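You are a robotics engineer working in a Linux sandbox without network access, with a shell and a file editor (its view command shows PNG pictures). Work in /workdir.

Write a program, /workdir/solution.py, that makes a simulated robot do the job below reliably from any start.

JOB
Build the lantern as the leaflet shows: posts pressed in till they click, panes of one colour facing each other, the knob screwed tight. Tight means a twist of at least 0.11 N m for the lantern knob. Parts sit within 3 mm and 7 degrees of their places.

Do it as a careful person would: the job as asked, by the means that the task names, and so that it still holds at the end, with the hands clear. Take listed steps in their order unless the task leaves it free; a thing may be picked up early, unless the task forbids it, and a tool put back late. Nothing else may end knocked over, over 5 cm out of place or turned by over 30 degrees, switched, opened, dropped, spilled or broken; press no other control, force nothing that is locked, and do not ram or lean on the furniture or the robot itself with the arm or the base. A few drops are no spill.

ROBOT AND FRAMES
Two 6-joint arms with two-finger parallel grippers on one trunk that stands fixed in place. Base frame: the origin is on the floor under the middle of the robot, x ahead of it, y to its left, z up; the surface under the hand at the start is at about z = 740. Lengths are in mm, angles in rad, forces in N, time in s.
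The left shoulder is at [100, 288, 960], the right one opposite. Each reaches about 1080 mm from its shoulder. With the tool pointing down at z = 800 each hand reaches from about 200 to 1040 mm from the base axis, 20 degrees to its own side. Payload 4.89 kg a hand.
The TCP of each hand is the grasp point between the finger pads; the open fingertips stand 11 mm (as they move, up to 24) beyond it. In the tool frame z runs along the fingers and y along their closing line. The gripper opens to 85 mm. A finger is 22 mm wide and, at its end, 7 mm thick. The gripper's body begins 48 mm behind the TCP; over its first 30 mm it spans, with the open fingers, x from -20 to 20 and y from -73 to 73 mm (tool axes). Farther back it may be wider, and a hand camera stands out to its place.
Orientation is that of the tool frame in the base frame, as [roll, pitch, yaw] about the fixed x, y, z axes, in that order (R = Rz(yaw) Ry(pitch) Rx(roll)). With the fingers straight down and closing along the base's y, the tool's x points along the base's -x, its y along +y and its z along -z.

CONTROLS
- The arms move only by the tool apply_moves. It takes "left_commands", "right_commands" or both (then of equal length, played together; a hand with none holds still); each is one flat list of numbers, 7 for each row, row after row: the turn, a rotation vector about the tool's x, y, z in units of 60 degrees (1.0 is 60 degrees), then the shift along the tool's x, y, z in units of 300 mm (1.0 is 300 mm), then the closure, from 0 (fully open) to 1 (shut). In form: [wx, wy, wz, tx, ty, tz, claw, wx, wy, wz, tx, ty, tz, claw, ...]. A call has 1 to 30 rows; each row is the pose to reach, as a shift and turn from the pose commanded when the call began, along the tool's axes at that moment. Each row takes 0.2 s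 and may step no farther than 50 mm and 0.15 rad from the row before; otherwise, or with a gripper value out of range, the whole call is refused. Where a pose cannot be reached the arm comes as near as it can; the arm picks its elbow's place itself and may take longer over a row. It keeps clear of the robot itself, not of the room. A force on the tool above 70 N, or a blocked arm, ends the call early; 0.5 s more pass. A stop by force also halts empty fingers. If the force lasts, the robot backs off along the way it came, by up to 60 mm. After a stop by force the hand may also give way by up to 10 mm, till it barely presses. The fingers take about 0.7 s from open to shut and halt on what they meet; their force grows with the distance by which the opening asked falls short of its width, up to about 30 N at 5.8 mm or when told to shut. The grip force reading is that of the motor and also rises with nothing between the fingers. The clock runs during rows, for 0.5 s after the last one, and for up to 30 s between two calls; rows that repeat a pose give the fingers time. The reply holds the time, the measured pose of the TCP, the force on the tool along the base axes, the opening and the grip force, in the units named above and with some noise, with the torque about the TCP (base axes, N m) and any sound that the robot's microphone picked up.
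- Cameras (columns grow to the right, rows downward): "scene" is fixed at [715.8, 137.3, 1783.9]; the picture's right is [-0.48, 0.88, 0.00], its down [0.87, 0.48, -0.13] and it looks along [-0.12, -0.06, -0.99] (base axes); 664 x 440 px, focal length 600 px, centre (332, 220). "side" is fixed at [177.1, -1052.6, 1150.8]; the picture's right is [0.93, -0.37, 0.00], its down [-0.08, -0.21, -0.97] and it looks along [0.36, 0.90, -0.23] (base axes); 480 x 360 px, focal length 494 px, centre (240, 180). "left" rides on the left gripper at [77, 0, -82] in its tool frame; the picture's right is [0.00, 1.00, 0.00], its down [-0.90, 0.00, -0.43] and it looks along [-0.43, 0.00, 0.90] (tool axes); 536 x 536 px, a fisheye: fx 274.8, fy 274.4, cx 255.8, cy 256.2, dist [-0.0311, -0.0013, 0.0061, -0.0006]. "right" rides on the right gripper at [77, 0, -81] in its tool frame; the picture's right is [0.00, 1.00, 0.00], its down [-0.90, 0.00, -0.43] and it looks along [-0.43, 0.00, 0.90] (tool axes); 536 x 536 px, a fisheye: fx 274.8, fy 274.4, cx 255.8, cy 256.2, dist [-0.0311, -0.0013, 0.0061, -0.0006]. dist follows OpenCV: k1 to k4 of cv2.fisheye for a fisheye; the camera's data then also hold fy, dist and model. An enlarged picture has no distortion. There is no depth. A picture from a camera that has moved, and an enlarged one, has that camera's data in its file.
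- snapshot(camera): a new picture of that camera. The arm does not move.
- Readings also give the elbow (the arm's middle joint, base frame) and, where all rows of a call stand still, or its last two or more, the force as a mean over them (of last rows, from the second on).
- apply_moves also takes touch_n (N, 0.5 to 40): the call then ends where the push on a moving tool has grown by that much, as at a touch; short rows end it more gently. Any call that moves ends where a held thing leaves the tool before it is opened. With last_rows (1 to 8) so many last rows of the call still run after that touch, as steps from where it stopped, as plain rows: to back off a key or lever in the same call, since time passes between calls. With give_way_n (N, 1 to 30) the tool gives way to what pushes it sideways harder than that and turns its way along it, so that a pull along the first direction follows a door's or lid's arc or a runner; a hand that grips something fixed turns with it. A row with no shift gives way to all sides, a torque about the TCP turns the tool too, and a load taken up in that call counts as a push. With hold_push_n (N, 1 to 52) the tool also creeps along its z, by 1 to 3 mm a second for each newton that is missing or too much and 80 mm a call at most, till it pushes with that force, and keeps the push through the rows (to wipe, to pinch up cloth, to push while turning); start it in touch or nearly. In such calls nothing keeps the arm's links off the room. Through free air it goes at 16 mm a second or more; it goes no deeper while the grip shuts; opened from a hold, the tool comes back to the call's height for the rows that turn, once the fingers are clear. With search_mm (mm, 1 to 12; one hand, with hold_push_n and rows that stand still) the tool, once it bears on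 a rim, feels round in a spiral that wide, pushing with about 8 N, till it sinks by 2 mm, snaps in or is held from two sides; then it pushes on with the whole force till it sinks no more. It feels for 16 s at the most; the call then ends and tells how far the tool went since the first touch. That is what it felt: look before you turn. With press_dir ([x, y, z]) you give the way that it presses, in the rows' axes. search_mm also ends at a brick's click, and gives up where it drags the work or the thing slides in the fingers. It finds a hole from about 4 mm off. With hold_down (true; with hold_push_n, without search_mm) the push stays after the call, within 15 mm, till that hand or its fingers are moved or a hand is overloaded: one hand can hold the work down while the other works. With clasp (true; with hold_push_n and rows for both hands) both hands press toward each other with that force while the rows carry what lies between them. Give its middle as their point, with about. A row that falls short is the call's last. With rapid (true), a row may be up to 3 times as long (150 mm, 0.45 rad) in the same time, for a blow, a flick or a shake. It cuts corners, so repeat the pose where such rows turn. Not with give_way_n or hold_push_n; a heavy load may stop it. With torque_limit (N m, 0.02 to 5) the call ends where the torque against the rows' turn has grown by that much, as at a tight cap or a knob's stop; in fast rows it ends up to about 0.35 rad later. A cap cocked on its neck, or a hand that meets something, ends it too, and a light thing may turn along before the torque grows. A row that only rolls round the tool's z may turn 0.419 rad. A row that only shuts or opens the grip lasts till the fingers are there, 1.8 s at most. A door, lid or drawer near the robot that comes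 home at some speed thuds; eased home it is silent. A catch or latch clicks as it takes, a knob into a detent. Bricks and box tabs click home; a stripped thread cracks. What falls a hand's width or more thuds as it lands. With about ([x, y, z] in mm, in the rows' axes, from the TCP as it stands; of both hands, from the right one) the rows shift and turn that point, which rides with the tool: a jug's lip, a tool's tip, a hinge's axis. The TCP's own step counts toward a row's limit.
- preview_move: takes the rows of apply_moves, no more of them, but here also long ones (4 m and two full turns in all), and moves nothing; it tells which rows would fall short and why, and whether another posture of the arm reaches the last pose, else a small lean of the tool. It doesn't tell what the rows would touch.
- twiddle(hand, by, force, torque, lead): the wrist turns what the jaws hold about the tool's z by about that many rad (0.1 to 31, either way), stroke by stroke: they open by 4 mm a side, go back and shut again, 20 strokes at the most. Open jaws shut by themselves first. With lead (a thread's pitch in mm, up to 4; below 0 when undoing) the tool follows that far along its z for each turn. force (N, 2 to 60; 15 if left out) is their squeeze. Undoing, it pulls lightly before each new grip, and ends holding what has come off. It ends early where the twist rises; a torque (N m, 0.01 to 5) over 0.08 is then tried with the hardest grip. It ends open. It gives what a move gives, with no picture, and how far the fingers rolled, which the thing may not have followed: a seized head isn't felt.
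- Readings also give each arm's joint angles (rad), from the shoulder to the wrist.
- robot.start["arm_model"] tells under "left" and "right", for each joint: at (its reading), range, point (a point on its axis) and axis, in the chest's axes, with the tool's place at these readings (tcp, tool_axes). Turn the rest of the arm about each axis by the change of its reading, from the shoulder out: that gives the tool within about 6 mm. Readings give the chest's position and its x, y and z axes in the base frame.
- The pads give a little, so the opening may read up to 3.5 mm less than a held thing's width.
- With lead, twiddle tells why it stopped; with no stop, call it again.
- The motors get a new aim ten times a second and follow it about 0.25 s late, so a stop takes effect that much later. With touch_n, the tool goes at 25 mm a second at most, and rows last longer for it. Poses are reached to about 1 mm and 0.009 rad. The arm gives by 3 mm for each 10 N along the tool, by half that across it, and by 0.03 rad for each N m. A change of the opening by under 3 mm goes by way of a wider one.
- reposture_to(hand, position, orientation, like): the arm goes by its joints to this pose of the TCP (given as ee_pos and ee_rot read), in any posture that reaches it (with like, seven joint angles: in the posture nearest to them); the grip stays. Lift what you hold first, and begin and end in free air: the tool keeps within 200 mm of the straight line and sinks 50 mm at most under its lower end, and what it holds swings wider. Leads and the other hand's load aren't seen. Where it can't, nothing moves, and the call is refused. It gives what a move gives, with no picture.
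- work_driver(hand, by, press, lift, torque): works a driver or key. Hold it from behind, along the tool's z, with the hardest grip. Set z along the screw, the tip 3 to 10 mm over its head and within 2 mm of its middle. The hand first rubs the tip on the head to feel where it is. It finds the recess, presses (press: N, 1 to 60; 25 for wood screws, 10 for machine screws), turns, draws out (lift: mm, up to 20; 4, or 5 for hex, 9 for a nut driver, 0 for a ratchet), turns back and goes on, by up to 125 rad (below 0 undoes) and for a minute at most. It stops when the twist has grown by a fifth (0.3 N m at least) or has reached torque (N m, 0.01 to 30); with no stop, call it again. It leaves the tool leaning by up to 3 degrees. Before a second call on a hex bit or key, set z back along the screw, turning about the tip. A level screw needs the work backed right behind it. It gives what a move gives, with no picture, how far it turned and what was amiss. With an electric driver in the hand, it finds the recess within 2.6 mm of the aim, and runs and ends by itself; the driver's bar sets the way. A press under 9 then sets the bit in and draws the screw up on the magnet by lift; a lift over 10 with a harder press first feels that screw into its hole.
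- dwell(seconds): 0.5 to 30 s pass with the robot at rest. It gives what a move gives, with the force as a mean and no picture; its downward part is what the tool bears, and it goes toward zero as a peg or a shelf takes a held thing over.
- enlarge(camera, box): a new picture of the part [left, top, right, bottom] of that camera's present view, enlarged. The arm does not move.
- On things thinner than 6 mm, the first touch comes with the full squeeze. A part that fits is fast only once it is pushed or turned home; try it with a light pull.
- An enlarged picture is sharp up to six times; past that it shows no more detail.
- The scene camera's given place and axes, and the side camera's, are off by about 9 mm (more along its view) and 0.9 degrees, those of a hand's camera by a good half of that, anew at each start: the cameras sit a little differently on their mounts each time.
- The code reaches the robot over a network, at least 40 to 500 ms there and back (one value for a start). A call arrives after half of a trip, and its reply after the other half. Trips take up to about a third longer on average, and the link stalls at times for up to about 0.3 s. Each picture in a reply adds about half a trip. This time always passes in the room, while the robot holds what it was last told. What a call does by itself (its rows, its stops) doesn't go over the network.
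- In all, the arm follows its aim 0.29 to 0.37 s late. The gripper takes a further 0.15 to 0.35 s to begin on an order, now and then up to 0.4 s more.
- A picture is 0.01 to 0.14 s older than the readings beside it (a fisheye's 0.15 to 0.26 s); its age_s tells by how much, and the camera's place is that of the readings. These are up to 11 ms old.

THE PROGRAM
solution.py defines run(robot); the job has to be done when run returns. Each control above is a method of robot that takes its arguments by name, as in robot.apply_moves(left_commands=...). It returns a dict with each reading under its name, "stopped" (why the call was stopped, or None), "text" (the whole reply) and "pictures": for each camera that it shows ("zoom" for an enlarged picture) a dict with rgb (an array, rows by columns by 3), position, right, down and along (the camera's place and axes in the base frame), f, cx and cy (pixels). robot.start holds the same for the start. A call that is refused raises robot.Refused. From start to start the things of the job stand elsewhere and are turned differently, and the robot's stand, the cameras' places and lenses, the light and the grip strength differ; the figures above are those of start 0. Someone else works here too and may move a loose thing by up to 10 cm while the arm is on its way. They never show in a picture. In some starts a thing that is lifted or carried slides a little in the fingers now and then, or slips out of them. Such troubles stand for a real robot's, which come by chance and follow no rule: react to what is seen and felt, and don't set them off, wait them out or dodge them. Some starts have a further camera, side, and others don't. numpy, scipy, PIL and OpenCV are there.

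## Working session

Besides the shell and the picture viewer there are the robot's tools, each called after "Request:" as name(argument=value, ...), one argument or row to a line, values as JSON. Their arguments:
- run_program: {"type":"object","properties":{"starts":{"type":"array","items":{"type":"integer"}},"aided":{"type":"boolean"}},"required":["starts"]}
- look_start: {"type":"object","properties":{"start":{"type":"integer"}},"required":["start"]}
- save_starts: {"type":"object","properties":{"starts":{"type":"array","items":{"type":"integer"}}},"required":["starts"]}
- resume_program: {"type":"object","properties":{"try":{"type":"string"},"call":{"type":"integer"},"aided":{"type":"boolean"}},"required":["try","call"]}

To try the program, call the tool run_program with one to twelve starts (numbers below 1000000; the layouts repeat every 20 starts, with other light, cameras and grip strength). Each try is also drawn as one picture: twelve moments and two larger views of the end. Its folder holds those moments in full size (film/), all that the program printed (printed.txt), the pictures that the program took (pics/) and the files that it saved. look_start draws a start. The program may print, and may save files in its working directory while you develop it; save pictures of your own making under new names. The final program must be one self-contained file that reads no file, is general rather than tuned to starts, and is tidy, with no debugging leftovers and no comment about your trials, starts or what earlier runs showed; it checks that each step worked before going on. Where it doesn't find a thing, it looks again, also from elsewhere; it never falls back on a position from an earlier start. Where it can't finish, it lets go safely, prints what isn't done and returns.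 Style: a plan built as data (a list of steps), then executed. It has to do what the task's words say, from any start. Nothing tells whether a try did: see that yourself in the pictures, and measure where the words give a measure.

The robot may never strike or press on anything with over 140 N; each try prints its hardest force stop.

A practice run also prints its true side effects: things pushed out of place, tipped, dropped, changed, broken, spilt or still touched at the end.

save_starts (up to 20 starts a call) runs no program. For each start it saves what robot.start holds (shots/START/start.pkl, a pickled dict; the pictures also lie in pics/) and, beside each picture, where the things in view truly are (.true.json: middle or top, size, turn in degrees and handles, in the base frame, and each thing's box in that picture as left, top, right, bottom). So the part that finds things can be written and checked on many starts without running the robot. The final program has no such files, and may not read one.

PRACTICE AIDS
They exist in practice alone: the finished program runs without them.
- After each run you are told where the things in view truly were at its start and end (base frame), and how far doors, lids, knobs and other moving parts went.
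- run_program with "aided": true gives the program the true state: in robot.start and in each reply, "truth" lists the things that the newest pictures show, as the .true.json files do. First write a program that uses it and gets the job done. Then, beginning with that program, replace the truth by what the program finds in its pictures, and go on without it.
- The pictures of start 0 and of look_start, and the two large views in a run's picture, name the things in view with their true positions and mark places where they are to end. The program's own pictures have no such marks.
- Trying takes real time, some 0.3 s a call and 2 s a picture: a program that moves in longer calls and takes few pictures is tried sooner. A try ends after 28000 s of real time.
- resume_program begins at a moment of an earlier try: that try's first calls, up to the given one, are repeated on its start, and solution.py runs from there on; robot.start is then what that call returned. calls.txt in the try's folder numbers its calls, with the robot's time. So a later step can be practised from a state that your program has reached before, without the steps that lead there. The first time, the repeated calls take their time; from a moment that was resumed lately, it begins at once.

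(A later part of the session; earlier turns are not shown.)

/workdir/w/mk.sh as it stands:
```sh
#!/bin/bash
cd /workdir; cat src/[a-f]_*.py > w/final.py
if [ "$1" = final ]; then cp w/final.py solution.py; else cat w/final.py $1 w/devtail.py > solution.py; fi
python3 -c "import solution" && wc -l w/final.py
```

```bash
cd /workdir && sed -n 1,270p src/e_builder.py
```

```text
# ---------------------------------------------------------------- building

def footprint(part, pose):
    """Points over the part's ground plan, at the height of its top."""
    xs, ys = (np.linspace(-half, half, int(half / 4) + 2) for half in part.solid[:, :2].max(0))
    points = np.array([[x, y, part.height] for x in xs for y in ys])
    if not part.period:
        points[:, :2] *= np.minimum(1, xs[-1] / (np.hypot(*points[:, :2].T) + 1e-9))[:, None]
    return pose(points)


def surroundings(part, pose, margin):
    """Points that enclose the part with a margin to its sides."""
    half = part.solid[:, :2].max(0) + margin
    return pose(box(half[0], half[1], (0, part.height)) if part.period else drum(half[0], (0, part.height)))


def clearance(tool, opening, obstacles):
    """The least gap between the gripper in this pose and obstacles given by points on their tops."""
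    seen, others = gripper_solids(opening)
    points = tool(np.concatenate([((s[:, None] + s) / 2)[np.triu_indices(len(s))] for s in seen + others[:2]]
                                 + others[2:]))
    gaps = points[:, None] - obstacles[np.hypot(*(obstacles - tool.p)[:, :2].T) < 160]
    return float(np.maximum(np.hypot(gaps[..., 0], gaps[..., 1]), gaps[..., 2]).min(initial=99.0))


class Builder:
    def __init__(self, robot):
        self.robot = robot
        self.hands = [Hand(robot, "left"), Hand(robot, "right")]
        self.hand = None
        self.base = None                                     # pose of the lantern's base
        self.built = []                                      # (part, its pose in the base's frame)
        self.sightings = {part: [] for part in LOOSE_PARTS}  # where each part may be, likeliest first
        self.racks = {}
        self.clutter = np.zeros((0, 3))                      # points on things that are no parts of the lantern

    # ---- getting about

    def use(self, hand):
        """Makes this the working hand and parks the other one."""
        if hand is not self.hand:
            self.hand = self.hands[hand is self.hands[0]]
            self.park()
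            self.hand = hand
        return hand

    def park(self):
        side = max(self.hand.start[1], 360) if self.hand.sign > 0 else -400
        self.travel(Pose([480, side, TABLE + 330], pointing_down(0)))

    def hand_for(self, source):
        """Puts the hand to work that best reaches both this point and the top of the lantern."""
        def strain(hand):
            points = source + 130 * UP, self.base.p + 280 * UP
            crossing = max(0, -hand.sign * self.base.p[1] - 170)
            return max(hand.stretch(Pose(p, pointing_down(0))) for p in points) + 2 * crossing - 30 * (hand is self.hand)

        return self.use(min(self.hands, key=strain))

    def things(self, lantern=True):
        """All known things, each with its pose."""
        things = [*self.racks.items(), *((part, pose) for part, poses in self.sightings.items() for pose in poses)]
        if lantern and self.base:
            things += [(BASE, self.base)] + [(part, self.base * place) for part, place in self.built]
        return things

    def obstacles(self, but=None, lantern=True):
        """Points on the tops of all known things, without the loose part at the pose given."""
        return np.concatenate([self.clutter] + [footprint(part, pose) for part, pose in self.things(lantern) if not (
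            but and part in LOOSE_PARTS and apart(pose.p, but.p) < 15)])

    def travel(self, goal, rest=0):
        """Rises, crosses over everything on the way and comes down to the goal."""
        hand, start = self.hand, self.hand.aim
        points = self.obstacles()
        way = (goal.p - start.p)[:2]
        share = np.clip((points - start.p)[:, :2] @ way / (way @ way + 1e-9), 0, 1)
        near = np.hypot(*((points - start.p)[:, :2] - np.outer(share, way)).T) < 140
        tallest = points[near, 2].max(initial=TABLE + 40) if self.racks else TABLE + 130
        level = tallest + (hand.load.grip + HOVER if hand.load else 55)
        speed = 30.0 if hand.load else 45.0
        legs = [(goal.at_height(max(level, goal.p[2])), speed), (goal, 25.0)]
        if start.p[2] < level - 3:
            legs[:0] = [(start.at_height(min(level, start.p[2] + 25)), 9.0), (start.at_height(level), 25.0)]
        hand.follow(legs, rest)
        if np.linalg.norm(hand.tool.p - goal.p) > 10:
            raise Trouble(f"the {hand.side} hand cannot reach {goal.p.round()}")

    def roomiest(self, tools, opening, obstacles):
        """The index of the tool pose with most room and an easy posture, and that room."""
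        rooms = np.array([clearance(tool, opening, obstacles) for tool in tools])
        twists = np.array([abs(tool.yaw - self.hand.easy_yaw(tool.p)) for tool in tools])
        leans = np.array([np.arccos(np.clip(-tool.R[2, 2], -1, 1)) for tool in tools])
        best = int(np.argmax(np.minimum(rooms, 18) - 5 * twists - 25 * leans - 99 * (twists > 2.0)))
        return best, rooms[best]

    # ---- finding things

    def lookout(self, x, y):
        """A whole picture from high above the working hand's half of the table."""
        self.travel(Pose([x, y * self.hand.sign, TABLE + 330], pointing_down(0)), REST)
        return self.hand.look()

    def scan(self, views, part):
        """Poses of the part anywhere on the table, each with its score, best first."""
        return search(views, part, Pose([560, 0, TABLE]), 420, 3.0, any_turn=True, count=5)

    def find_base(self):
        for spot in (spot for pair in LOOKOUTS for spot in pair):
            for hand in self.hands[::-1]:
                self.use(hand)
                pose, score = self.scan([self.lookout(*spot)], BASE)[0]
                if score > 0.45:
                    self.base = Pose(pose.p, spin(nearest(pose.yaw, QUARTER)))
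                    return
        raise Trouble("the base is not in sight")

    def calibrate(self, hand):
        """Finds how the hand's camera really sits on its mount, from several views of the base."""
        self.use(hand)
        sights = []
        for yaw, aside, height in CALIBRATION_VIEWS:
            spot = self.base.p + spin(yaw * hand.sign) @ [0.25 * height, aside * hand.sign, 26 + height]
            spot[1] = hand.sign * max(hand.sign * spot[1], -260)
            self.travel(hand.within_reach(Pose(spot, pointing_down(yaw * hand.sign))), REST)
            view = hand.look(surroundings(BASE, self.base, 25))
            pose, agreement = search([view], BASE, self.base, 30, 1.5, count=1)[0]
            if agreement < 0.15:
                self.find_base()
                raise Trouble("the base is not where it was seen")
            sights.append((view, BASE.edges))
        base, correction = self.base, Pose()
        for reach in (25, 6):
            cameras = [view.camera * correction for view, _ in sights]
            x, agreement = adjust(sights, lambda x: [camera.nudged(x[:6]).inverse() * base.nudged(x[6:])
                                                     for camera in cameras],
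                                  [6, 6, 8, 0.015, 0.015, 0.015, 15, 15, 0, 0, 0, 0.05], reach)
            base, correction = base.nudged(x[6:]), correction.nudged(x[:6])
        if agreement < 0.65:
            self.find_base()
            raise Trouble(f"the {hand.side} camera's views of the base disagree")
        hand.correction, self.base = hand.correction * correction, base

    def survey(self, kinds=KINDS, index=0, ruled_out=()):
        """Looks over the table with both hands and notes where the things of these kinds are."""
        views = []
        for hand in sorted(self.hands, key=lambda hand: hand is not self.hand):
            self.use(hand)
            views += [self.lookout(*spot) for spot in LOOKOUTS[index]]
        for kind in kinds:
            taken = [footprint(part, pose) for part, pose in self.things() if kind not in (part, part.rack)]
            taken = np.concatenate(taken + [[pose.p] for pose in ruled_out])
            found = [(pose, score * (1 if np.hypot(*(taken - pose.p)[:, :2].T).min() > 10 else 0.3))
                     for pose, score in self.scan(views, kind)]
            pose, score = max(found, key=lambda result: result[1])
            for part in (part for part in LOOSE_PARTS if kind in (part, part.rack)):
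                self.sightings[part] = [] if score < 0.15 else self.slots(views, part, pose) if part.rack else [pose]
            if kind not in LOOSE_PARTS and score >= 0.15:
                self.racks[kind] = pose
        self.map_clutter(views)

    def slots(self, views, part, rack):
        """The places in the rack where the part may stand, those that show its colour first."""
        rack = Pose(rack.p, spin(nearest(rack.yaw, np.pi)))
        poses = [rack * Pose([x, 0, part.foot], spin(0 if part is POST else QUARTER)) for x in SLOTS]
        top = np.outer(np.linspace(-0.6, 0.6, 7), part.solid.max(0) * [1, 0, 0]) + 90 * UP

        def shows_colour(pose):
            return np.concatenate([[0], *(view.sample(part.edges[0].tint, pose(top)) for view in views)]).mean()

        return sorted(poses, key=lambda pose: -min(shows_colour(pose), 0.5))

    def map_clutter(self, views):
        """Notes the places that look like neither bare table nor a known thing."""
        known = [surroundings(part, pose, 8) for part, pose in self.things()]
        xs, ys = np.arange(220, 960, 6.0), np.arange(-560, 560, 6.0)
        odd, bare = np.zeros((2, len(xs), len(ys)), bool)
        for view in views:
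            view = view.without(known)
            colours, seen = view.flat(view.rgb, xs, ys, TABLE + 10)
            plain = (np.ptp(colours, axis=2) < 0.2 * colours.max(2)) & (colours.max(2) > 0.5)
            odd, bare = odd | (seen > 0) & ~plain, bare | (seen > 0) & plain
        rows, columns = np.nonzero(odd & ~bare)
        self.clutter = np.c_[xs[rows], ys[columns], np.full(len(rows), TABLE + 38)]

    def lantern_sights(self, view, with_load=True):
        """The edges of the lantern that are fit to measure it by, each with the view that masks what hides them."""
        hand, members = self.hand, [(BASE, Pose())] + self.built
        if hand.load and with_load:
            view = view.without([surroundings(hand.load, hand.tool * hand.hold, 2),
                                 surroundings(hand.load, (hand.tool * hand.hold).shifted(-12 * UP), 2)])
        parts = [part for part, _ in members]
        shown = members[parts.index(FRAME):] if FRAME in parts else [m for m in members if m[0] in (BASE, POST)]
        sights = []
        for part, place in shown:
            hiding = [surroundings(other, self.base * spot, 1.5 + 3 * (other is BASE)) for other, spot in members
                      if spot is not place and (spot.p[2] + other.height > place.p[2] + part.height + 1
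                                                or other is BASE and part is FRAME)]
            sights.append((view.without(hiding), placed(pin(110, 119) if part is POST else part.edges, place)))
        return sights

    def lantern_window(self):
        top = max([26] + [place.p[2] + part.height for part, place in self.built])
        low = 120 if any(part is FRAME for part, _ in self.built) else 20
        return self.base(np.r_[box(76, 76, (low, low + 20)), box(60, 60, (low, top))])

    def measure_lantern(self):
        """Updates the lantern's pose from here, searching wider if it has moved; tells how far it had."""
        before = self.base
        pose, agreement = fit(self.lantern_sights(self.hand.look(self.lantern_window())), before, [3, 3, 0, 0, 0, 0.04], 8)
        if agreement > 0.5:
            self.base = pose
            return apart(pose.p, before.p)
        for spot in (None, *LOOKOUTS[0], *LOOKOUTS[1]):
            view = self.lookout(*spot) if spot else self.hand.look()
            edges = [edge for _, edges in self.lantern_sights(view) for edge in edges]
            found = []
            for guess in candidates(view, edges, before.p, 150, before.yaw + np.arange(-11, 12) * 0.07, 2.5, 4):
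                self.base = guess
                found.append(fit(self.lantern_sights(view), guess, [4, 4, 0, 0, 0, 0.05], 5))
            self.base, agreement = max(found, key=lambda result: result[1])
            if agreement > 0.45:
                return 99.0
            self.base = before
        raise Trouble("the lantern is not in sight")

    # ---- picking up

    def beside_lantern(self, pose):
        return np.abs(self.base.inverse()(pose.p)[:2]).max() < 65 + 75

    def grasps(self, part, pose):
        """The ways to take the part, each as the part's pose turned by its symmetry and the tool's pose."""
        hand, options = self.hand, []
        for yaw in (pose.yaw + np.arange(0, 6.28, part.period)) if part.period else np.arange(-5, 6) * 0.35:
            turned = Pose(pose.p, spin(yaw))
            for lean in (0, 0.4, -0.4) if part is KNOB and self.beside_lantern(pose) else (0,):
                options.append((turned, turned * Pose([0, -hand.sign * part.bar, part.grip],
                                                      turn([0, lean, 0]) @ pointing_down(0))))
        return options

    def hover_over(self, part, guess):
        """Looks at the place from above; gives the part's pose and the grasp, or None if the part isn't there."""
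        hand = self.hand
        for _ in range(3):
            options = self.grasps(part, guess)
            guess, grasp = options[self.roomiest([tool for _, tool in options], part.opening, self.obstacles(guess))[0]]
            hand.opening = part.opening
            views = []
            for aside in (30, -30) if part.lean else (0,):
                self.travel(hand.within_reach(grasp.shifted(guess.R @ [0, aside, part.height - part.grip + 115])), REST)
                views.append(hand.look(surroundings(part, guess, 22)))
            pose, agreement = search(views, part, guess, 20, 1.0)[0]
            if agreement > 0.45:
                middle = Pose(pose([0, 0, part.grip]) - part.grip * UP, spin(pose.yaw))
                return pose, middle * guess.inverse() * grasp
            if part.rack:
                return None
            guess, agreement = search([hand.look()], part, guess, 130, 2.0, any_turn=True)[0]
            if agreement < 0.45 or apart(guess.p, self.base.p) < 70:
                return None
            self.sightings[part][0] = guess
        return None

    def locate(self, part):
        """Finds the part and leaves the working hand above it; gives the part's pose and the grasp."""
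        ruled_out = []
        for index in range(len(LOOKOUTS) + 1):
            while self.sightings[part]:
```

```bash
cd /workdir && sed -n 271,500p src/e_builder.py; cat src/f_plan.py; cat w/devtail.py w/m_drop.py
```

```text
                guess = self.sightings[part][0]
                self.hand_for(guess.p)
                found = self.hover_over(part, guess)
                if found:
                    self.sightings[part][0] = found[0]
                    return found
                self.sightings[part].pop(0)
                ruled_out += [] if part.rack else [guess]
            if index < len(LOOKOUTS):
                self.survey([part.rack or part], index, ruled_out)
        raise Trouble(f"the {part.name} is not in sight")

    def take(self, part):
        """Grips the part where it stands."""
        pose, grasp = self.locate(part)
        hand = self.hand
        hand.follow([(grasp.shifted(UP * (part.height - part.grip + 70)), 15.0)])
        if hand.feel(grasp.shifted(8 * UP), 6) or hand.feel(grasp, 6, REST):
            raise Trouble(f"the fingers met something on the way to the {part.name}")
        pose, agreement = fit([(hand.look(surroundings(part, pose, 5)), part.edges)], pose,
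                              [not part.seen_edge_on, 1, 0, part.lean / 3, 0, 0.005 * bool(part.period)], 2.5)
        if agreement < 0.3:
            raise Trouble(f"the {part.name} is not between the fingers")
        hand.grip(0)
        if not max(1.2, part.width - 4) < hand.width < part.width + 2.5:
            hand.grip(part.opening)
            raise Trouble(f"the fingers did not close on the {part.name}")
        hold, planned = hand.tool.inverse() * pose, grasp.inverse() * pose
        hold.p[1] = hand.sign * part.bar
        if part is not HOOD:
            hold.R = turn([0, turn_of(planned.R @ pointing_down(0))[1], 0]) @ pointing_down(0)
        hand.load, hand.hold, hand.source = part, hold, pose

    def measure_hold(self):
        """Updates how the part sits in the fingers; it may have slid down between them."""
        hand, part = self.hand, self.hand.load
        if part.seen_edge_on:
            return
        pose = hand.tool * hand.hold
        view = hand.look(np.r_[surroundings(part, pose, 3), surroundings(part, pose.shifted(-15 * UP), 3)])
        pose, found = hand.tool * hand.hold, []
        spread = [0.4, 0.25, 5, 0.02 if part.bar else 0.003, 0.012, part.swivel * bool(part.period)]
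        for slide in range(0, int(part.height - part.grip) + 22, 4):
            guess = pose.shifted(-slide * UP)
            seen, agreement = fit([(view, part.held_edges or part.edges)], guess, spread, 3,
                                  guess.inverse()(hand.tool.p))
            found.append((agreement - 0.003 * slide, seen))
        agreement, seen = max(found, key=lambda result: result[0])
        if agreement > 0.25:
            hand.hold = hand.tool.inverse() * seen

    # ---- putting down

    def rise(self, part):
        """Takes the open hand up from the part, to where its camera sees it."""
        hand = self.hand
        hand.follow([(hand.aim.shifted(25 * UP), 8.0), (hand.aim.shifted(UP * (part.height - part.grip + 110)), 25.0)],
                    REST)

    def release(self):
        part, self.hand.load = self.hand.load, None
        self.hand.grip(part.opening)
        self.rise(part)

    def work_in(self, target, entry, slack, clicks=False):
        """Lowers the load from above to the target pose, working it in if it catches; tells whether it is home."""
        hand, part = self.hand, self.hand.load

        def proud():
            return (hand.tool * hand.hold).p[2] - target.p[2]

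        def home():
            return "snap" in hand.sounds and proud() < 7 if clicks else proud() < slack

        goal, hand.sounds = target * hand.hold.inverse(), ""
        hand.follow([(goal.at_height(hand.aim.p[2] - 2), 10.0)])
        if not hand.feel(goal.shifted(UP * (entry + 5)), part.push):
            hand.feel(goal.shifted(-8 * UP), part.push)
        for radius in (1.5, 2.5):
            if not home():
                hand.follow([(hand.aim, 1.0)], 2)
                self.measure_hold()
            if part.seen_edge_on and proud() > entry + 3:
                hand.hold = hand.tool.inverse() * (hand.tool * hand.hold).at_height(target.p[2] + entry)
            if home() or proud() > entry + 6:
                break
            middle = hand.aim
            hand.play([middle.shifted(spin(0.52 * k) @ [radius * min(1, k / 5), 0, 0]) for k in range(1, 25)]
                      + [middle] * 2, hold_push_n=0.7 * part.push, press_dir=list(-UP @ middle.R))
            if proud() > 1 or not home():
                hand.feel(hand.aim.shifted(-UP * (proud() + 8)), part.push)
        if home() or proud() < slack:
            return True
        hand.follow([(hand.aim.shifted(UP * max(5, entry + 12 - proud())), 8.0)])
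        return False

    def set_down(self, pose):
        """Lowers the load by touch to this pose on the table or in its rack, and lets go."""
        hand, part = self.hand, self.hand.load
        entry = part.rack.height - part.foot if part.rack else 0
        for _ in range(2):
            self.travel((pose * hand.hold.inverse()).shifted(UP * (entry + HOVER)), REST)
            self.measure_hold()
            if self.work_in(pose, entry, 6):
                break
        self.release()
        self.sightings[part][:1] = [pose]

    def make_room(self, part):
        """Moves the part to a free place if it lies too near the lantern to be gripped once that is built."""
        if not self.beside_lantern(self.locate(part)[0]):
            return
        self.take(part)
        hand, here = self.hand, self.hand.source
        obstacles = self.obstacles(here)
        spots = [np.array([x, y, here.p[2]]) for x in np.arange(320, max(self.base.p[0], 560), 15.0)
                 for y in np.arange(-330, 330, 15.0)]
        spots = [spot for spot in spots if apart(spot, self.base.p) > 180
                 and hand.stretch(Pose(spot + 150 * UP, pointing_down(0))) < STRETCH]
        spot = max(spots, key=lambda spot: min(np.hypot(*(obstacles - spot)[:, :2].T).min(), 65)
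                   - 0.03 * apart(spot, here.p))
        self.set_down(Pose(spot, here.R))

    def seat_options(self, part, place):
        """The part's place in the base's frame, turned by its symmetry so that the tool has most room."""
        places = [Pose(place.p, place.R @ spin(yaw)) for yaw in np.arange(0, 6.28, part.period or QUARTER)]
        tools = [self.base * place * self.hand.hold.inverse() for place in places]
        return places[self.roomiest(tools, part.opening, self.obstacles(self.hand.source, lantern=False))[0]]

    def line_up(self, part, place):
        """Brings the load above its place and measures both."""
        hand = self.hand
        for _ in range(4):
            above = (self.base * place * hand.hold.inverse()).shifted(UP * (part.entry + HOVER))
            self.travel(above.shifted(above.R @ [0, 3.5 * hand.hold.p[1] * bool(part.bar), 0]), REST)
            if part.bar:
                moved = self.measure_lantern()
                self.travel(above, REST)
                self.measure_hold()
            else:
                self.measure_hold()
                moved = self.measure_lantern()
            if moved < 6:
                return
        raise Trouble("the lantern cannot be measured")

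    def seat(self, part, place):
        """Takes the part and seats it; the fingers stay shut. Gives its place, turned as it was used."""
        self.take(part)
        place = self.seat_options(part, place)
        for aside in (0, 0, 2, -2):
            self.line_up(part, place)
            if self.work_in(self.base * place * Pose([aside, 0, 0]), part.entry, part.slack, part.clicks):
                return place
        raise Trouble(f"the {part.name} does not go into its place")

    def confirm(self, part, place):
        """Checks in a picture that the released part sits in its place."""
        hand = self.hand
        for poses in self.sightings.values():
            poses[:] = [pose for pose in poses if apart(pose.p, hand.source.p) > 15]
        self.built.append((part, place))
        self.measure_lantern()
        expected = self.base * place
        seen, agreement = fit([(hand.look(surroundings(part, expected, 8)), part.edges)], expected,
                              [2, 2, 0, 0, 0, 0.02 * bool(part.period)], 3)
        if agreement < 0.25 or apart(seen.p, expected.p) > 2.5:
            self.built.pop()
            raise Trouble(f"the {part.name} does not sit in its place")

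    def insert(self, part, place):
        place = self.seat(part, place)
        self.release()
        self.confirm(part, place)

    def run_down(self):
        """Spins the knob some turns and brings the open hand back to mid range; tells whether it met resistance."""
        hand = self.hand
        hand.read(self.robot.twiddle(hand=hand.side, by=31, lead=PITCH, torque=0.08))
        stopped = bool(hand.stopped)
        hand.resume(hand.tool)
        hand.opening = KNOB.opening
        hand.roll(hand.wrist - 1.0, 0.35)
        return stopped

    def tighten(self):
        """Turns the knob in small steps, pressing the lantern onto the table; tells whether it is then tight."""
        hand = self.hand
        hand.grip(0)
        if hand.width < KNOB.width - 4:
            raise Trouble("the knob is not between the fingers")
        hand.play([hand.aim.shifted(-2.9 * UP)] * 2)
        step = 0.04
        for _ in range(8):
            hand.roll(step, 0.03)
            twist = hand.twist()
            if twist > TIGHT + 0.05:
                break
            step = min((TIGHT + 0.07 - twist) / 0.6, 0.15)
        hand.play([hand.aim.shifted(2.9 * UP)] * 2)
        hand.grip(KNOB.opening)
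        return twist > TIGHT + 0.02

    def screw_on(self, part, place):
        """Sets the knob on the stud and turns it until the wrist feels that it is tight."""
        self.make_room(part)
        self.seat(part, place.shifted(THREAD * UP))
        self.hand.load = None
        if not any(self.run_down() and self.tighten() for _ in range(6)):
            raise Trouble("the knob does not get tight")
        self.rise(part)
        self.confirm(part, place)

    def back_off(self):
        """Leaves the working hand empty and raised; a part that it holds goes back to where it came from."""
        hand = self.hand
        if hand.load:
            self.set_down(hand.source)
        else:
            hand.grip(max(hand.opening, hand.width + 12) if hand.width < 70 else 85)
            hand.follow([(hand.aim.at_height(max(hand.aim.p[2], TABLE + 240)), 12.0)])

    def withdraw(self):
        for hand in self.hands:
            self.hand = hand
            self.park()


# ---------------------------------------------------------------- the plan

def place(x, y, z, yaw=0.0):
    return Pose([x, y, z], spin(yaw))


def make_plan(builder):
    """The steps as (what is done, action, arguments), in the leaflet's order."""
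    left, right = builder.hands
    return [
        ("find the base", builder.find_base, ()),
        ("tune the right camera", builder.calibrate, (right,)),
        ("tune the left camera", builder.calibrate, (left,)),
        ("find the parts", builder.survey, ()),
        ("lay the knob within reach", builder.make_room, (KNOB,)),
        ("set the dish into the ring", builder.insert, (DISH, place(0, 0, 26))),
        ("stand the candle in the dish", builder.insert, (CANDLE, place(0, 0, 30))),
        ("press in the first post", builder.insert, (POST, place(48, -48, 16))),
        ("press in the second post", builder.insert, (POST, place(48, 48, 16))),
        ("press in the third post", builder.insert, (POST, place(-48, -48, 16))),
        ("press in the fourth post", builder.insert, (POST, place(-48, 48, 16))),
        ("slide in the first orange pane", builder.insert, (ORANGE, place(48, 0, 26, QUARTER))),
        ("slide in the second orange pane, facing it", builder.insert, (ORANGE, place(-48, 0, 26, QUARTER))),
        ("slide in the first green pane", builder.insert, (GREEN, place(0, -48, 26))),
        ("slide in the second green pane, facing it", builder.insert, (GREEN, place(0, 48, 26))),
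        ("lay the frame on the posts", builder.insert, (FRAME, place(0, 0, 126))),
        ("set the hood into the frame", builder.insert, (HOOD, place(0, 0, 131))),
        ("screw the knob tight", builder.screw_on, (KNOB, place(0, 0, 179))),
    ]


def carry_out(builder, title, action, arguments):
    """Tries one step a few times; tells whether it is done."""
    for _ in range(TRIES):
        try:
            action(*arguments)
            return True
        except (Trouble, builder.robot.Refused) as trouble:
            print(f"{title}: {trouble}")
        try:
            builder.back_off()
        except (Trouble, builder.robot.Refused) as trouble:
            print(f"{title}: {trouble}")
    return False


def run(robot):
    builder = Builder(robot)
    plan = make_plan(builder)
    while plan and carry_out(builder, *plan[0]):
        plan.pop(0)
    carry_out(builder, "take the hands away", builder.withdraw, ())
    print("Not done: " + "; ".join(step[0] for step in plan) if plan else "The lantern is built.")


# ==== development tail
import pickle, time, traceback, sys
_run=run
def run(robot):
    LOG=open('log.txt','w'); OUT=[]; S={'T':robot.start.get('truth') or [],'t':0,'n':0,'B':None}
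    np.set_printoptions(precision=2,suppress=True,linewidth=200)
    def log(*a): print(*a,file=LOG,flush=True)
    G=Builder.__init__.__globals__
    def P(p): return f"[{p.p[0]:.1f} {p.p[1]:.1f} {p.p[2]:.1f} y{np.degrees(p.yaw):.1f}]"
    def rel(h): return f"[{h.p[0]:.2f} {h.p[1]:.2f} {h.p[2]:.1f} r{np.degrees(turn_of(h.R@pointing_down(0))).round(1)}]"
    def tr(name,p):
        c=[t for t in S['T'] if t['name'].endswith(name) or name in t['name'] and name=='post holder']
        if not c: return ''
        t=min(c,key=lambda t:apart(t['centre'],p.p))
        return f"true({t['centre'][0]-p.p[0]:+.1f} {t['centre'][1]-p.p[1]:+.1f} {t['foot_top_z'][0]-p.p[2]:+.1f} y{np.degrees(nearest(np.radians(t['yaw'])-p.yaw,QUARTER)):+.1f} t{t['tilt']})"
    class Proxy:
        start=robot.start; Refused=robot.Refused
        def __getattr__(s,k):
            def f(**a):
                r=getattr(robot,k)(**a); S['n']+=1; S['t']=r.get('t',S['t'])
                T=r.get('truth')
                if T: S['T']=T+[u for u in S['T'] if u['name'] not in {t['name'] for t in T}]
                x=[l[:130] for l in r.get('text','').split('\n') if l and not l.startswith(('left_','right_','chest','t:','left j','right j','stops so far'))]
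                x=[l[:100] for l in x]; x=[('touch' if 'as much as was asked' in l else l) for l in x]
                if x and k not in('enlarge','snapshot'):
                    h=S['B'].hand; log(f'      #{S["n"]} {S["t"]} {k}',r.get(h.side+'_ee_pos'),'F',r.get(h.side+'_wrist_force'),'w',r.get(h.side+'_gripper_width'),x)
                return r
            return f
    def wrap(cls,name,after):
        old=getattr(cls,name)
        def new(self,*a,**k):
            r=old(self,*a,**k); after(self,r,*a); return r
        setattr(cls,name,new)
    oi=Builder.__init__
    def init(self,r): S['B']=self; oi(self,r)
    Builder.__init__=init
    def onlook(h,view,*a):
        pic=dict(view.lens); pic['rgb']=cv2.imencode('.png',pic['rgb'],[cv2.IMWRITE_PNG_COMPRESSION,1])[1]; B=S['B']
        t=lambda p:None if p is None else (p.p.copy(),p.R.copy())
        OUT.append(dict(side=h.side,tag=sys._getframe(2).f_code.co_name,pic=pic,camera=t(view.camera),tool=t(h.tool),width=h.width,white=h.white,truth=S['T'],
            base=t(B.base),built=[(p.name,t(q)) for p,q in B.built],load=h.load and h.load.name,hold=t(h.hold),call=S['n'],fits=[]))
    wrap(Hand,'look',onlook)
    of=G['fit']
    def fit2(sights,guess,*a,**k):
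        p,q=of(sights,guess,*a,**k); S['q']=q; S['fit']=p
        if OUT: OUT[-1]['fits'].append(((guess.p,guess.R),(p.p,p.R),q))
        return p,q
    G['fit']=fit2
    oa=G['adjust']
    def adj2(*a):
        x,q=oa(*a); S['aq']=q; return x,q
    G['adjust']=adj2
    def bestq(): return max([f[2] for f in OUT[-1]['fits']] or [0])
    V=lambda: f'v{len(OUT)-1} q{bestq():.2f}'
    wrap(Builder,'find_base',lambda B,r:log('  base',V(),P(B.base),tr('base',B.base)))
    wrap(Builder,'calibrate',lambda B,r,h:log('  calib',h.side,h.correction.p,np.degrees(turn_of(h.correction.R)),'q%.2f'%S['aq'],P(B.base),tr('base',B.base)))
    wrap(Builder,'survey',lambda B,r,*a:log('  survey',f'v{len(OUT)-1}',*[f'\n     {p.name} {P(v[0])} {tr(p.name,v[0])}' if v else f'\n     {p.name} NONE' for p,v in B.sightings.items()]))
    wrap(Builder,'hover_over',lambda B,r,p,g:log('  look',B.hand.side,V(),*((P(r[0]),tr(p.name,r[0])) if r else ('MISS',P(g)))))
    wrap(Builder,'take',lambda B,r,p:log('  took',V(),P(B.hand.source),'w',B.hand.width,'hold',rel(B.hand.hold)))
    wrap(Builder,'measure_hold',lambda B,r:B.hand.load.seen_edge_on or log('  hold',V(),rel(B.hand.hold),tr(B.hand.load.name,B.hand.tool*B.hand.hold)))
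    wrap(Builder,'measure_lantern',lambda B,r:log('  lantern',V(),P(B.base),'moved %.1f'%r,tr('base',B.base),'' if not(B.hand.load and B.hand.load.seen_edge_on) else '\n  hold '+V()+' '+rel(B.hand.hold)+' '+tr(B.hand.load.name,B.hand.tool*B.hand.hold)))
    wrap(Builder,'work_in',lambda B,r,pl,*a:log('  lowered',r,((B.hand.tool*B.hand.hold).p-pl.p).round(1),tr(B.hand.load.name,pl)))
    wrap(Builder,'confirm',lambda B,r,p,pl:log('  confirm',V(),(S['fit'].p-(B.base*pl).p)[:2].round(1),tr(p.name,B.base*pl)))
    def ontwist(h,r):
        x=robot.dwell(seconds=0.5); S['n']+=1
        log('      twist %.3f'%r,'wrist %.2f'%h.wrist,h.tool.p,'F',x[h.side+'_wrist_force'],'w',h.width,h.sounds)
    wrap(Hand,'twist',ontwist)
    op=Hand.play
    def play(h,poses,**o):
        op(h,poses,**o)
        if 'hold_push_n' in o: log('      wiggled to',h.tool.p)
    Hand.play=play
    ot=robot.twiddle
    def tw(s,**a):
        r=ot(**a); S['n']+=1; h=S['B'].hand
        log(f'      #{S["n"]} twiddle',r.get(h.side+'_ee_pos'),r.get(h.side+'_ee_rot'),'T',r.get(h.side+'_ft_torque'),'w',r.get(h.side+'_gripper_width'),r.get('fingers rolled'),[l for l in r['text'].split('\n') if l and not l.startswith(('left_','right_','chest','t:','left j','right j','stops so far'))])
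        return r
    Proxy.twiddle=tw
    oc=G['carry_out']
    def co(B,title,*a):
        log(f'{title} (#{S["n"]} t={S["t"]})'); return oc(B,title,*a)
    G['carry_out']=co
    G['print']=lambda *a,**k:(log('!!',*a),sys.stdout.write(' '.join(map(str,a))+'\n')) if not k else __builtins__['print'](*a,**k) if isinstance(__builtins__,dict) else __builtins__.print(*a,**k)
    try: _run(Proxy())
    finally: pickle.dump(dict(views=OUT),open('views.pkl','wb'))


import json
def drop_test(B, part, rng):
    B.take(part)
    hand = B.hand
    src = hand.source
    start = hand.aim
    level = TABLE + (103 if part in (DISH, CANDLE, POST) else 135) + part.grip + HOVER
    way = (B.base.p - start.p) * [1, 1, 0]; way /= np.linalg.norm(way)
    poses = [start.shifted(UP * 25 * k / 3) for k in (1, 2, 3)]
    n = int((level - poses[-1].p[2]) / 25) + 1
    z0 = poses[-1].p[2]
    poses += [start.at_height(z0 + (level - z0) * k / n) for k in range(1, n + 1)]
    poses += [poses[-1].shifted(way * 28 * k) for k in range(1, 5)]
    k = int(rng.integers(4, len(poses) - 3))
    back, rows = hand.aim.inverse(), []
    poses = poses[:k + 5]
    for i, pose in enumerate(poses):
        step = back * pose
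        rows += [*turn_of(step.R) / (np.pi / 3), *step.p / 300, 1 if i < k else 1 - (part.width + 8) / 85]
    hand.read(B.robot.apply_moves(**{f"{hand.side}_commands": [float(v) for v in rows]}))
    hand.aim = poses[-1] if not hand.stopped else hand.tool
    hand.load = None
    B.sightings[part].pop(0)
    hand.opening = 85
    T = []
    for spot in LOOKOUTS[0]:
        B.lookout(*spot)
    T = [t for t in B.robot.snapshot(camera='scene')['truth']] + [t for t in B.robot.snapshot(camera=hand.side)['truth']]
    T = [t for t in T if t['name'].endswith(part.name) and not (part.rack and t['tilt'] < 3 and abs(t['foot_top_z'][0] - TABLE - part.foot) < 1 and apart(t['centre'], src.p) > 10)
         and not any(np.linalg.norm(np.subtract(t['centre'], c)) < 6 for c in DROPPED)]
    t = min(T, key=lambda t: apart(t['centre'], src.p)) if T else None
    print('DROP', part.name, k, len(poses), src.p.round(), t and (np.round(np.subtract(t['centre'], src.p)[:2]), t['centre'][2] - 740, 'tilt', t['tilt'], 'yaw', t['yaw'], t['foot_top_z']))
    if t:
        DROPPED.append(t['centre'])
        c = np.array(t['centre'], float)
        for dx, dy in ((0, 0), (60, 70), (60, -70)):
            B.travel(hand.within_reach(Pose([c[0] + dx, c[1] + dy, TABLE + 200], pointing_down(0))), REST)
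            hand.look(c + box(75, 75, 20))
DROPPED = []

def make_plan(builder):
    left, right = builder.hands
    rng = np.random.default_rng(int(abs(builder.hands[0].start[0] * 1000 + builder.hands[0].white[0] * 77)))
    return [("find the base", builder.find_base, ()), ("cal", builder.calibrate, (right,)), ("cal", builder.calibrate, (left,)),
            ("find the parts", builder.survey, ())] + [
        ("drop " + p.name, drop_test, (builder, p, rng)) for p in (KNOB, DISH, CANDLE, HOOD, POST, POST, ORANGE, GREEN, ORANGE, GREEN)]

def carry_out(builder, title, action, arguments):
    try:
        action(*arguments)
    except (Trouble, builder.robot.Refused) as trouble:
        print(f"{title}: {trouble}")
        try: builder.back_off()
        except Exception as e: print(e)
    return True
```

```bash
cd /workdir && w/mk.sh final && cmp solution.py keep/final_020.py && echo same; cat w/drops.py; cat w/t9.py; cat w/bench.py
```

```text
1154 w/final.py
same
exec(open('w/bench.py').read())
def drops(run):
    V=load(run)['views']; out=[]
    for i,v in enumerate(V):
        if v['tag']=='drop_test' and V[i-1]['tag']=='lookout': out.append(i)
    lines=[l for l in open(f'runs/{run}/printed.txt') if l.startswith('DROP') and 'None' not in l]
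    res=[]
    for i,l in zip(out,lines):
        j=i
        while j<len(V) and V[j]['tag']=='drop_test': j+=1
        res.append((l.strip(),V[i-2:i],V[i:j]))
    return res,len(out),len(lines)
if __name__=='__main__':
    import re
    ims=[]
    for s in range(10):
        r,a,b=drops(f'021_start{s}'); print(s,a,b)
        for l,far,near in r:
            t=int(re.search(r"'tilt', (\d+)",l).group(1))
            if t>5 and (sys.argv[1] in l):
                ims+= [cv2.putText(cv2.resize(near[k]['pic']['rgb'],(250,250),interpolation=cv2.INTER_AREA),f'{s} t{t}',(3,14),0,.5,(255,0,255)) for k in (0,1)][:int(sys.argv[2])]
    ims+=[ims[0]*0]*(-len(ims)%6)
    cv2.imwrite('w/a.png',np.vstack([np.hstack(ims[i:i+6]) for i in range(0,len(ims),6)])[...,::-1])
__name__='x'
exec(open('w/drops.py').read())
import re
from scipy.spatial import ConvexHull
def silhouette(corners, tint):
    hull, edges = ConvexHull(corners), []
    for face, neighbours, normal in zip(hull.simplices, hull.neighbors, hull.equations[:, :3]):
        for k, other in enumerate(hull.equations[neighbours, :3]):
            if normal @ other < 0.999:
                edges += line(*corners[np.delete(face, k)], normal, tint, BACK, other)
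    return edges
def grid(xs,ys,zs): return np.array([[x,y,z] for x in xs for y in ys for z in zs],float)
POST.shape=silhouette(box(8,8,(10,109)),'dark'); POST.marks=[(grid([0],[0],range(4,106,8)),'dark',1),(grid([0],[0],[114,116]),'brass',1)]
POST.lies=[(0,0,63),(.25,0,66),(1.57,0,8),(1.57,0,32),(1.3,0,24),(1.85,0,24)]
for p,t in((ORANGE,'orange'),(GREEN,'green')):
    p.shape=silhouette(box(43.5,1.5,(0,98)),t); p.marks=[(grid([-33,0,33],[0],[30,60,90]),t,1)]
    p.lies=[(0,0,54),(0,.24,63),(.27,0,70),(.54,0,65),(1.05,0,50),(1.25,0,17),(1.57,0,26),(1.57,0,2)]
CANDLE.shape=silhouette(drum(20.3,(0,50)),'brass'); CANDLE.marks=[(grid([0],[0],[10,25,40]),'brass',1),(grid([0],[0],[55,57]),'dark',1)]
CANDLE.lies=[(0,0,29.5),(1.57,0,20)]
KNOB.shape=silhouette(drum(13.7,(12.5,24)),'brass'); KNOB.marks=[(grid([0],[0],[2,8,18]),'brass',1)]
KNOB.lies=[(0,0,14),(1.57,0,13.5),(3.14,0,14)]
def share(views,marks,pose):
    shares=[np.concatenate([view.sample(tint, pose(points)) for view in views]) - wanted for points,tint,wanted in marks]
    return float(np.prod([min(1.0, 1.2 - abs(s.mean())) if len(s) else 0.7 for s in shares]))
def refine(views,part,pose,reach):
    mid=UP*part.height/2
    pose,q=fit([(v,part.shape) for v in views],pose,[6,6,6,.12,.12,.12*(part.period==np.pi)],reach,mid)
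    return pose,q*share(views,part.marks,pose)
def fallen(views,part,centre,radius):
    found=[];mid=UP*part.height/2
    for tilt,pitch,h in part.lies:
        lie=Pose([0,0,h],turn([tilt,pitch,0]))*Pose(-mid)
        for view in views:
            for pose in candidates(view,placed(part.shape,lie),np.r_[centre[:2],TABLE],radius,np.arange(0,6.28,.1),3.0,3):
                for flip in (0,np.pi)[:1+(tilt>1 and part.period!=np.pi)]:
                    g=pose*lie; g=g.nudged(np.array([0,0,0,flip,0,0.]),mid)
                    found.append((g,share(views,part.marks,g)))
    found=sorted(found,key=lambda r:-r[1])[:30]
    return sorted([refine(views,part,g,8) for g,_ in found],key=lambda r:-r[1])
def job(a):
    s,k=a
    l,far,near=drops(f'021_start{s}')[0][k]
    part=[p for p in LOOSE_PARTS if l.startswith('DROP '+p.name)][0]
    if part.name not in sys.argv[1] or not hasattr(part,'lies'): return
    n=[float(x) for x in re.findall(r'-?\d+\.?\d*',l)]
    src=np.array(n[2:5]); c=np.array([n[2]+n[5],n[3]+n[6],740+n[7]]); tilt=n[8]
    T=[t for t in near[-1]['truth'] if t['name'].endswith(part.name) and np.linalg.norm(np.array(t['centre'])-c)>6]
    t0=time.time()
    F=fallen([mkview(v) for v in far],part,src,150); mid=UP*part.height/2
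    F=[f for f in F if all(np.linalg.norm(f[0](mid)-t['centre'])>15 for t in T)]
    t1=time.time()-t0
    N=[mkview(v) for v in near]
    G=sorted([refine(N,part,p,5) for p,_ in F[:6]],key=lambda r:-r[1])
    d=lambda r:f"q{r[1]:.2f} e{(r[0](mid)-c).round()} t{np.degrees(np.arccos(np.clip(r[0].R[2,2],-1,1))):.0f}"
    wrong=[f for f in F if np.linalg.norm(f[0](mid)-c)>12]
    print(s,k,part.name,'tilt',tilt,'| far',d(F[0]),'wrong %.2f'%(wrong[0][1] if wrong else 0),'| near',d(G[0]),'%.0fs'%t1,flush=True)
if 1:
    import multiprocessing as mp,os
    jobs=[(s,k) for s in range(10) for k in range([9,9,10,10,9,7,9,8,7,10][s])]
    ps=[mp.Process(target=lambda i=i:[job(j) for j in jobs[i::os.cpu_count()]]) for i in range(os.cpu_count())]
    [p.start() for p in ps];[p.join() for p in ps]
import sys,pickle,glob,time
sys.path.insert(0,'w')
exec(open('w/final.py').read())
from show import load,montage
def mkview(v):
    view=View(v['pic'],Pose(*v['camera']),v['white']); tool=Pose(*v['tool'])
    return view.without([tool(s) for s in gripper_solids(v['width'])[0]])
def truth(V):
    T=[]
    for v in V:
        T+=[t for t in v['truth'] if not any(u['name']==t['name'] and apart(u['centre'],t['centre'])<5 for u in T)]
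    return T
def draw(view,edges,pose,img=None,col=(255,0,255)):
    img=view.lens['rgb'].copy() if img is None else img
    pts,spots,_,st=match(view,edges,view.camera.inverse()*pose,1.0)
    for u in view.project(pose(pts)): cv2.circle(img,tuple((u*16).astype(int)),12,col,-1,cv2.LINE_AA,4)
    return img
```

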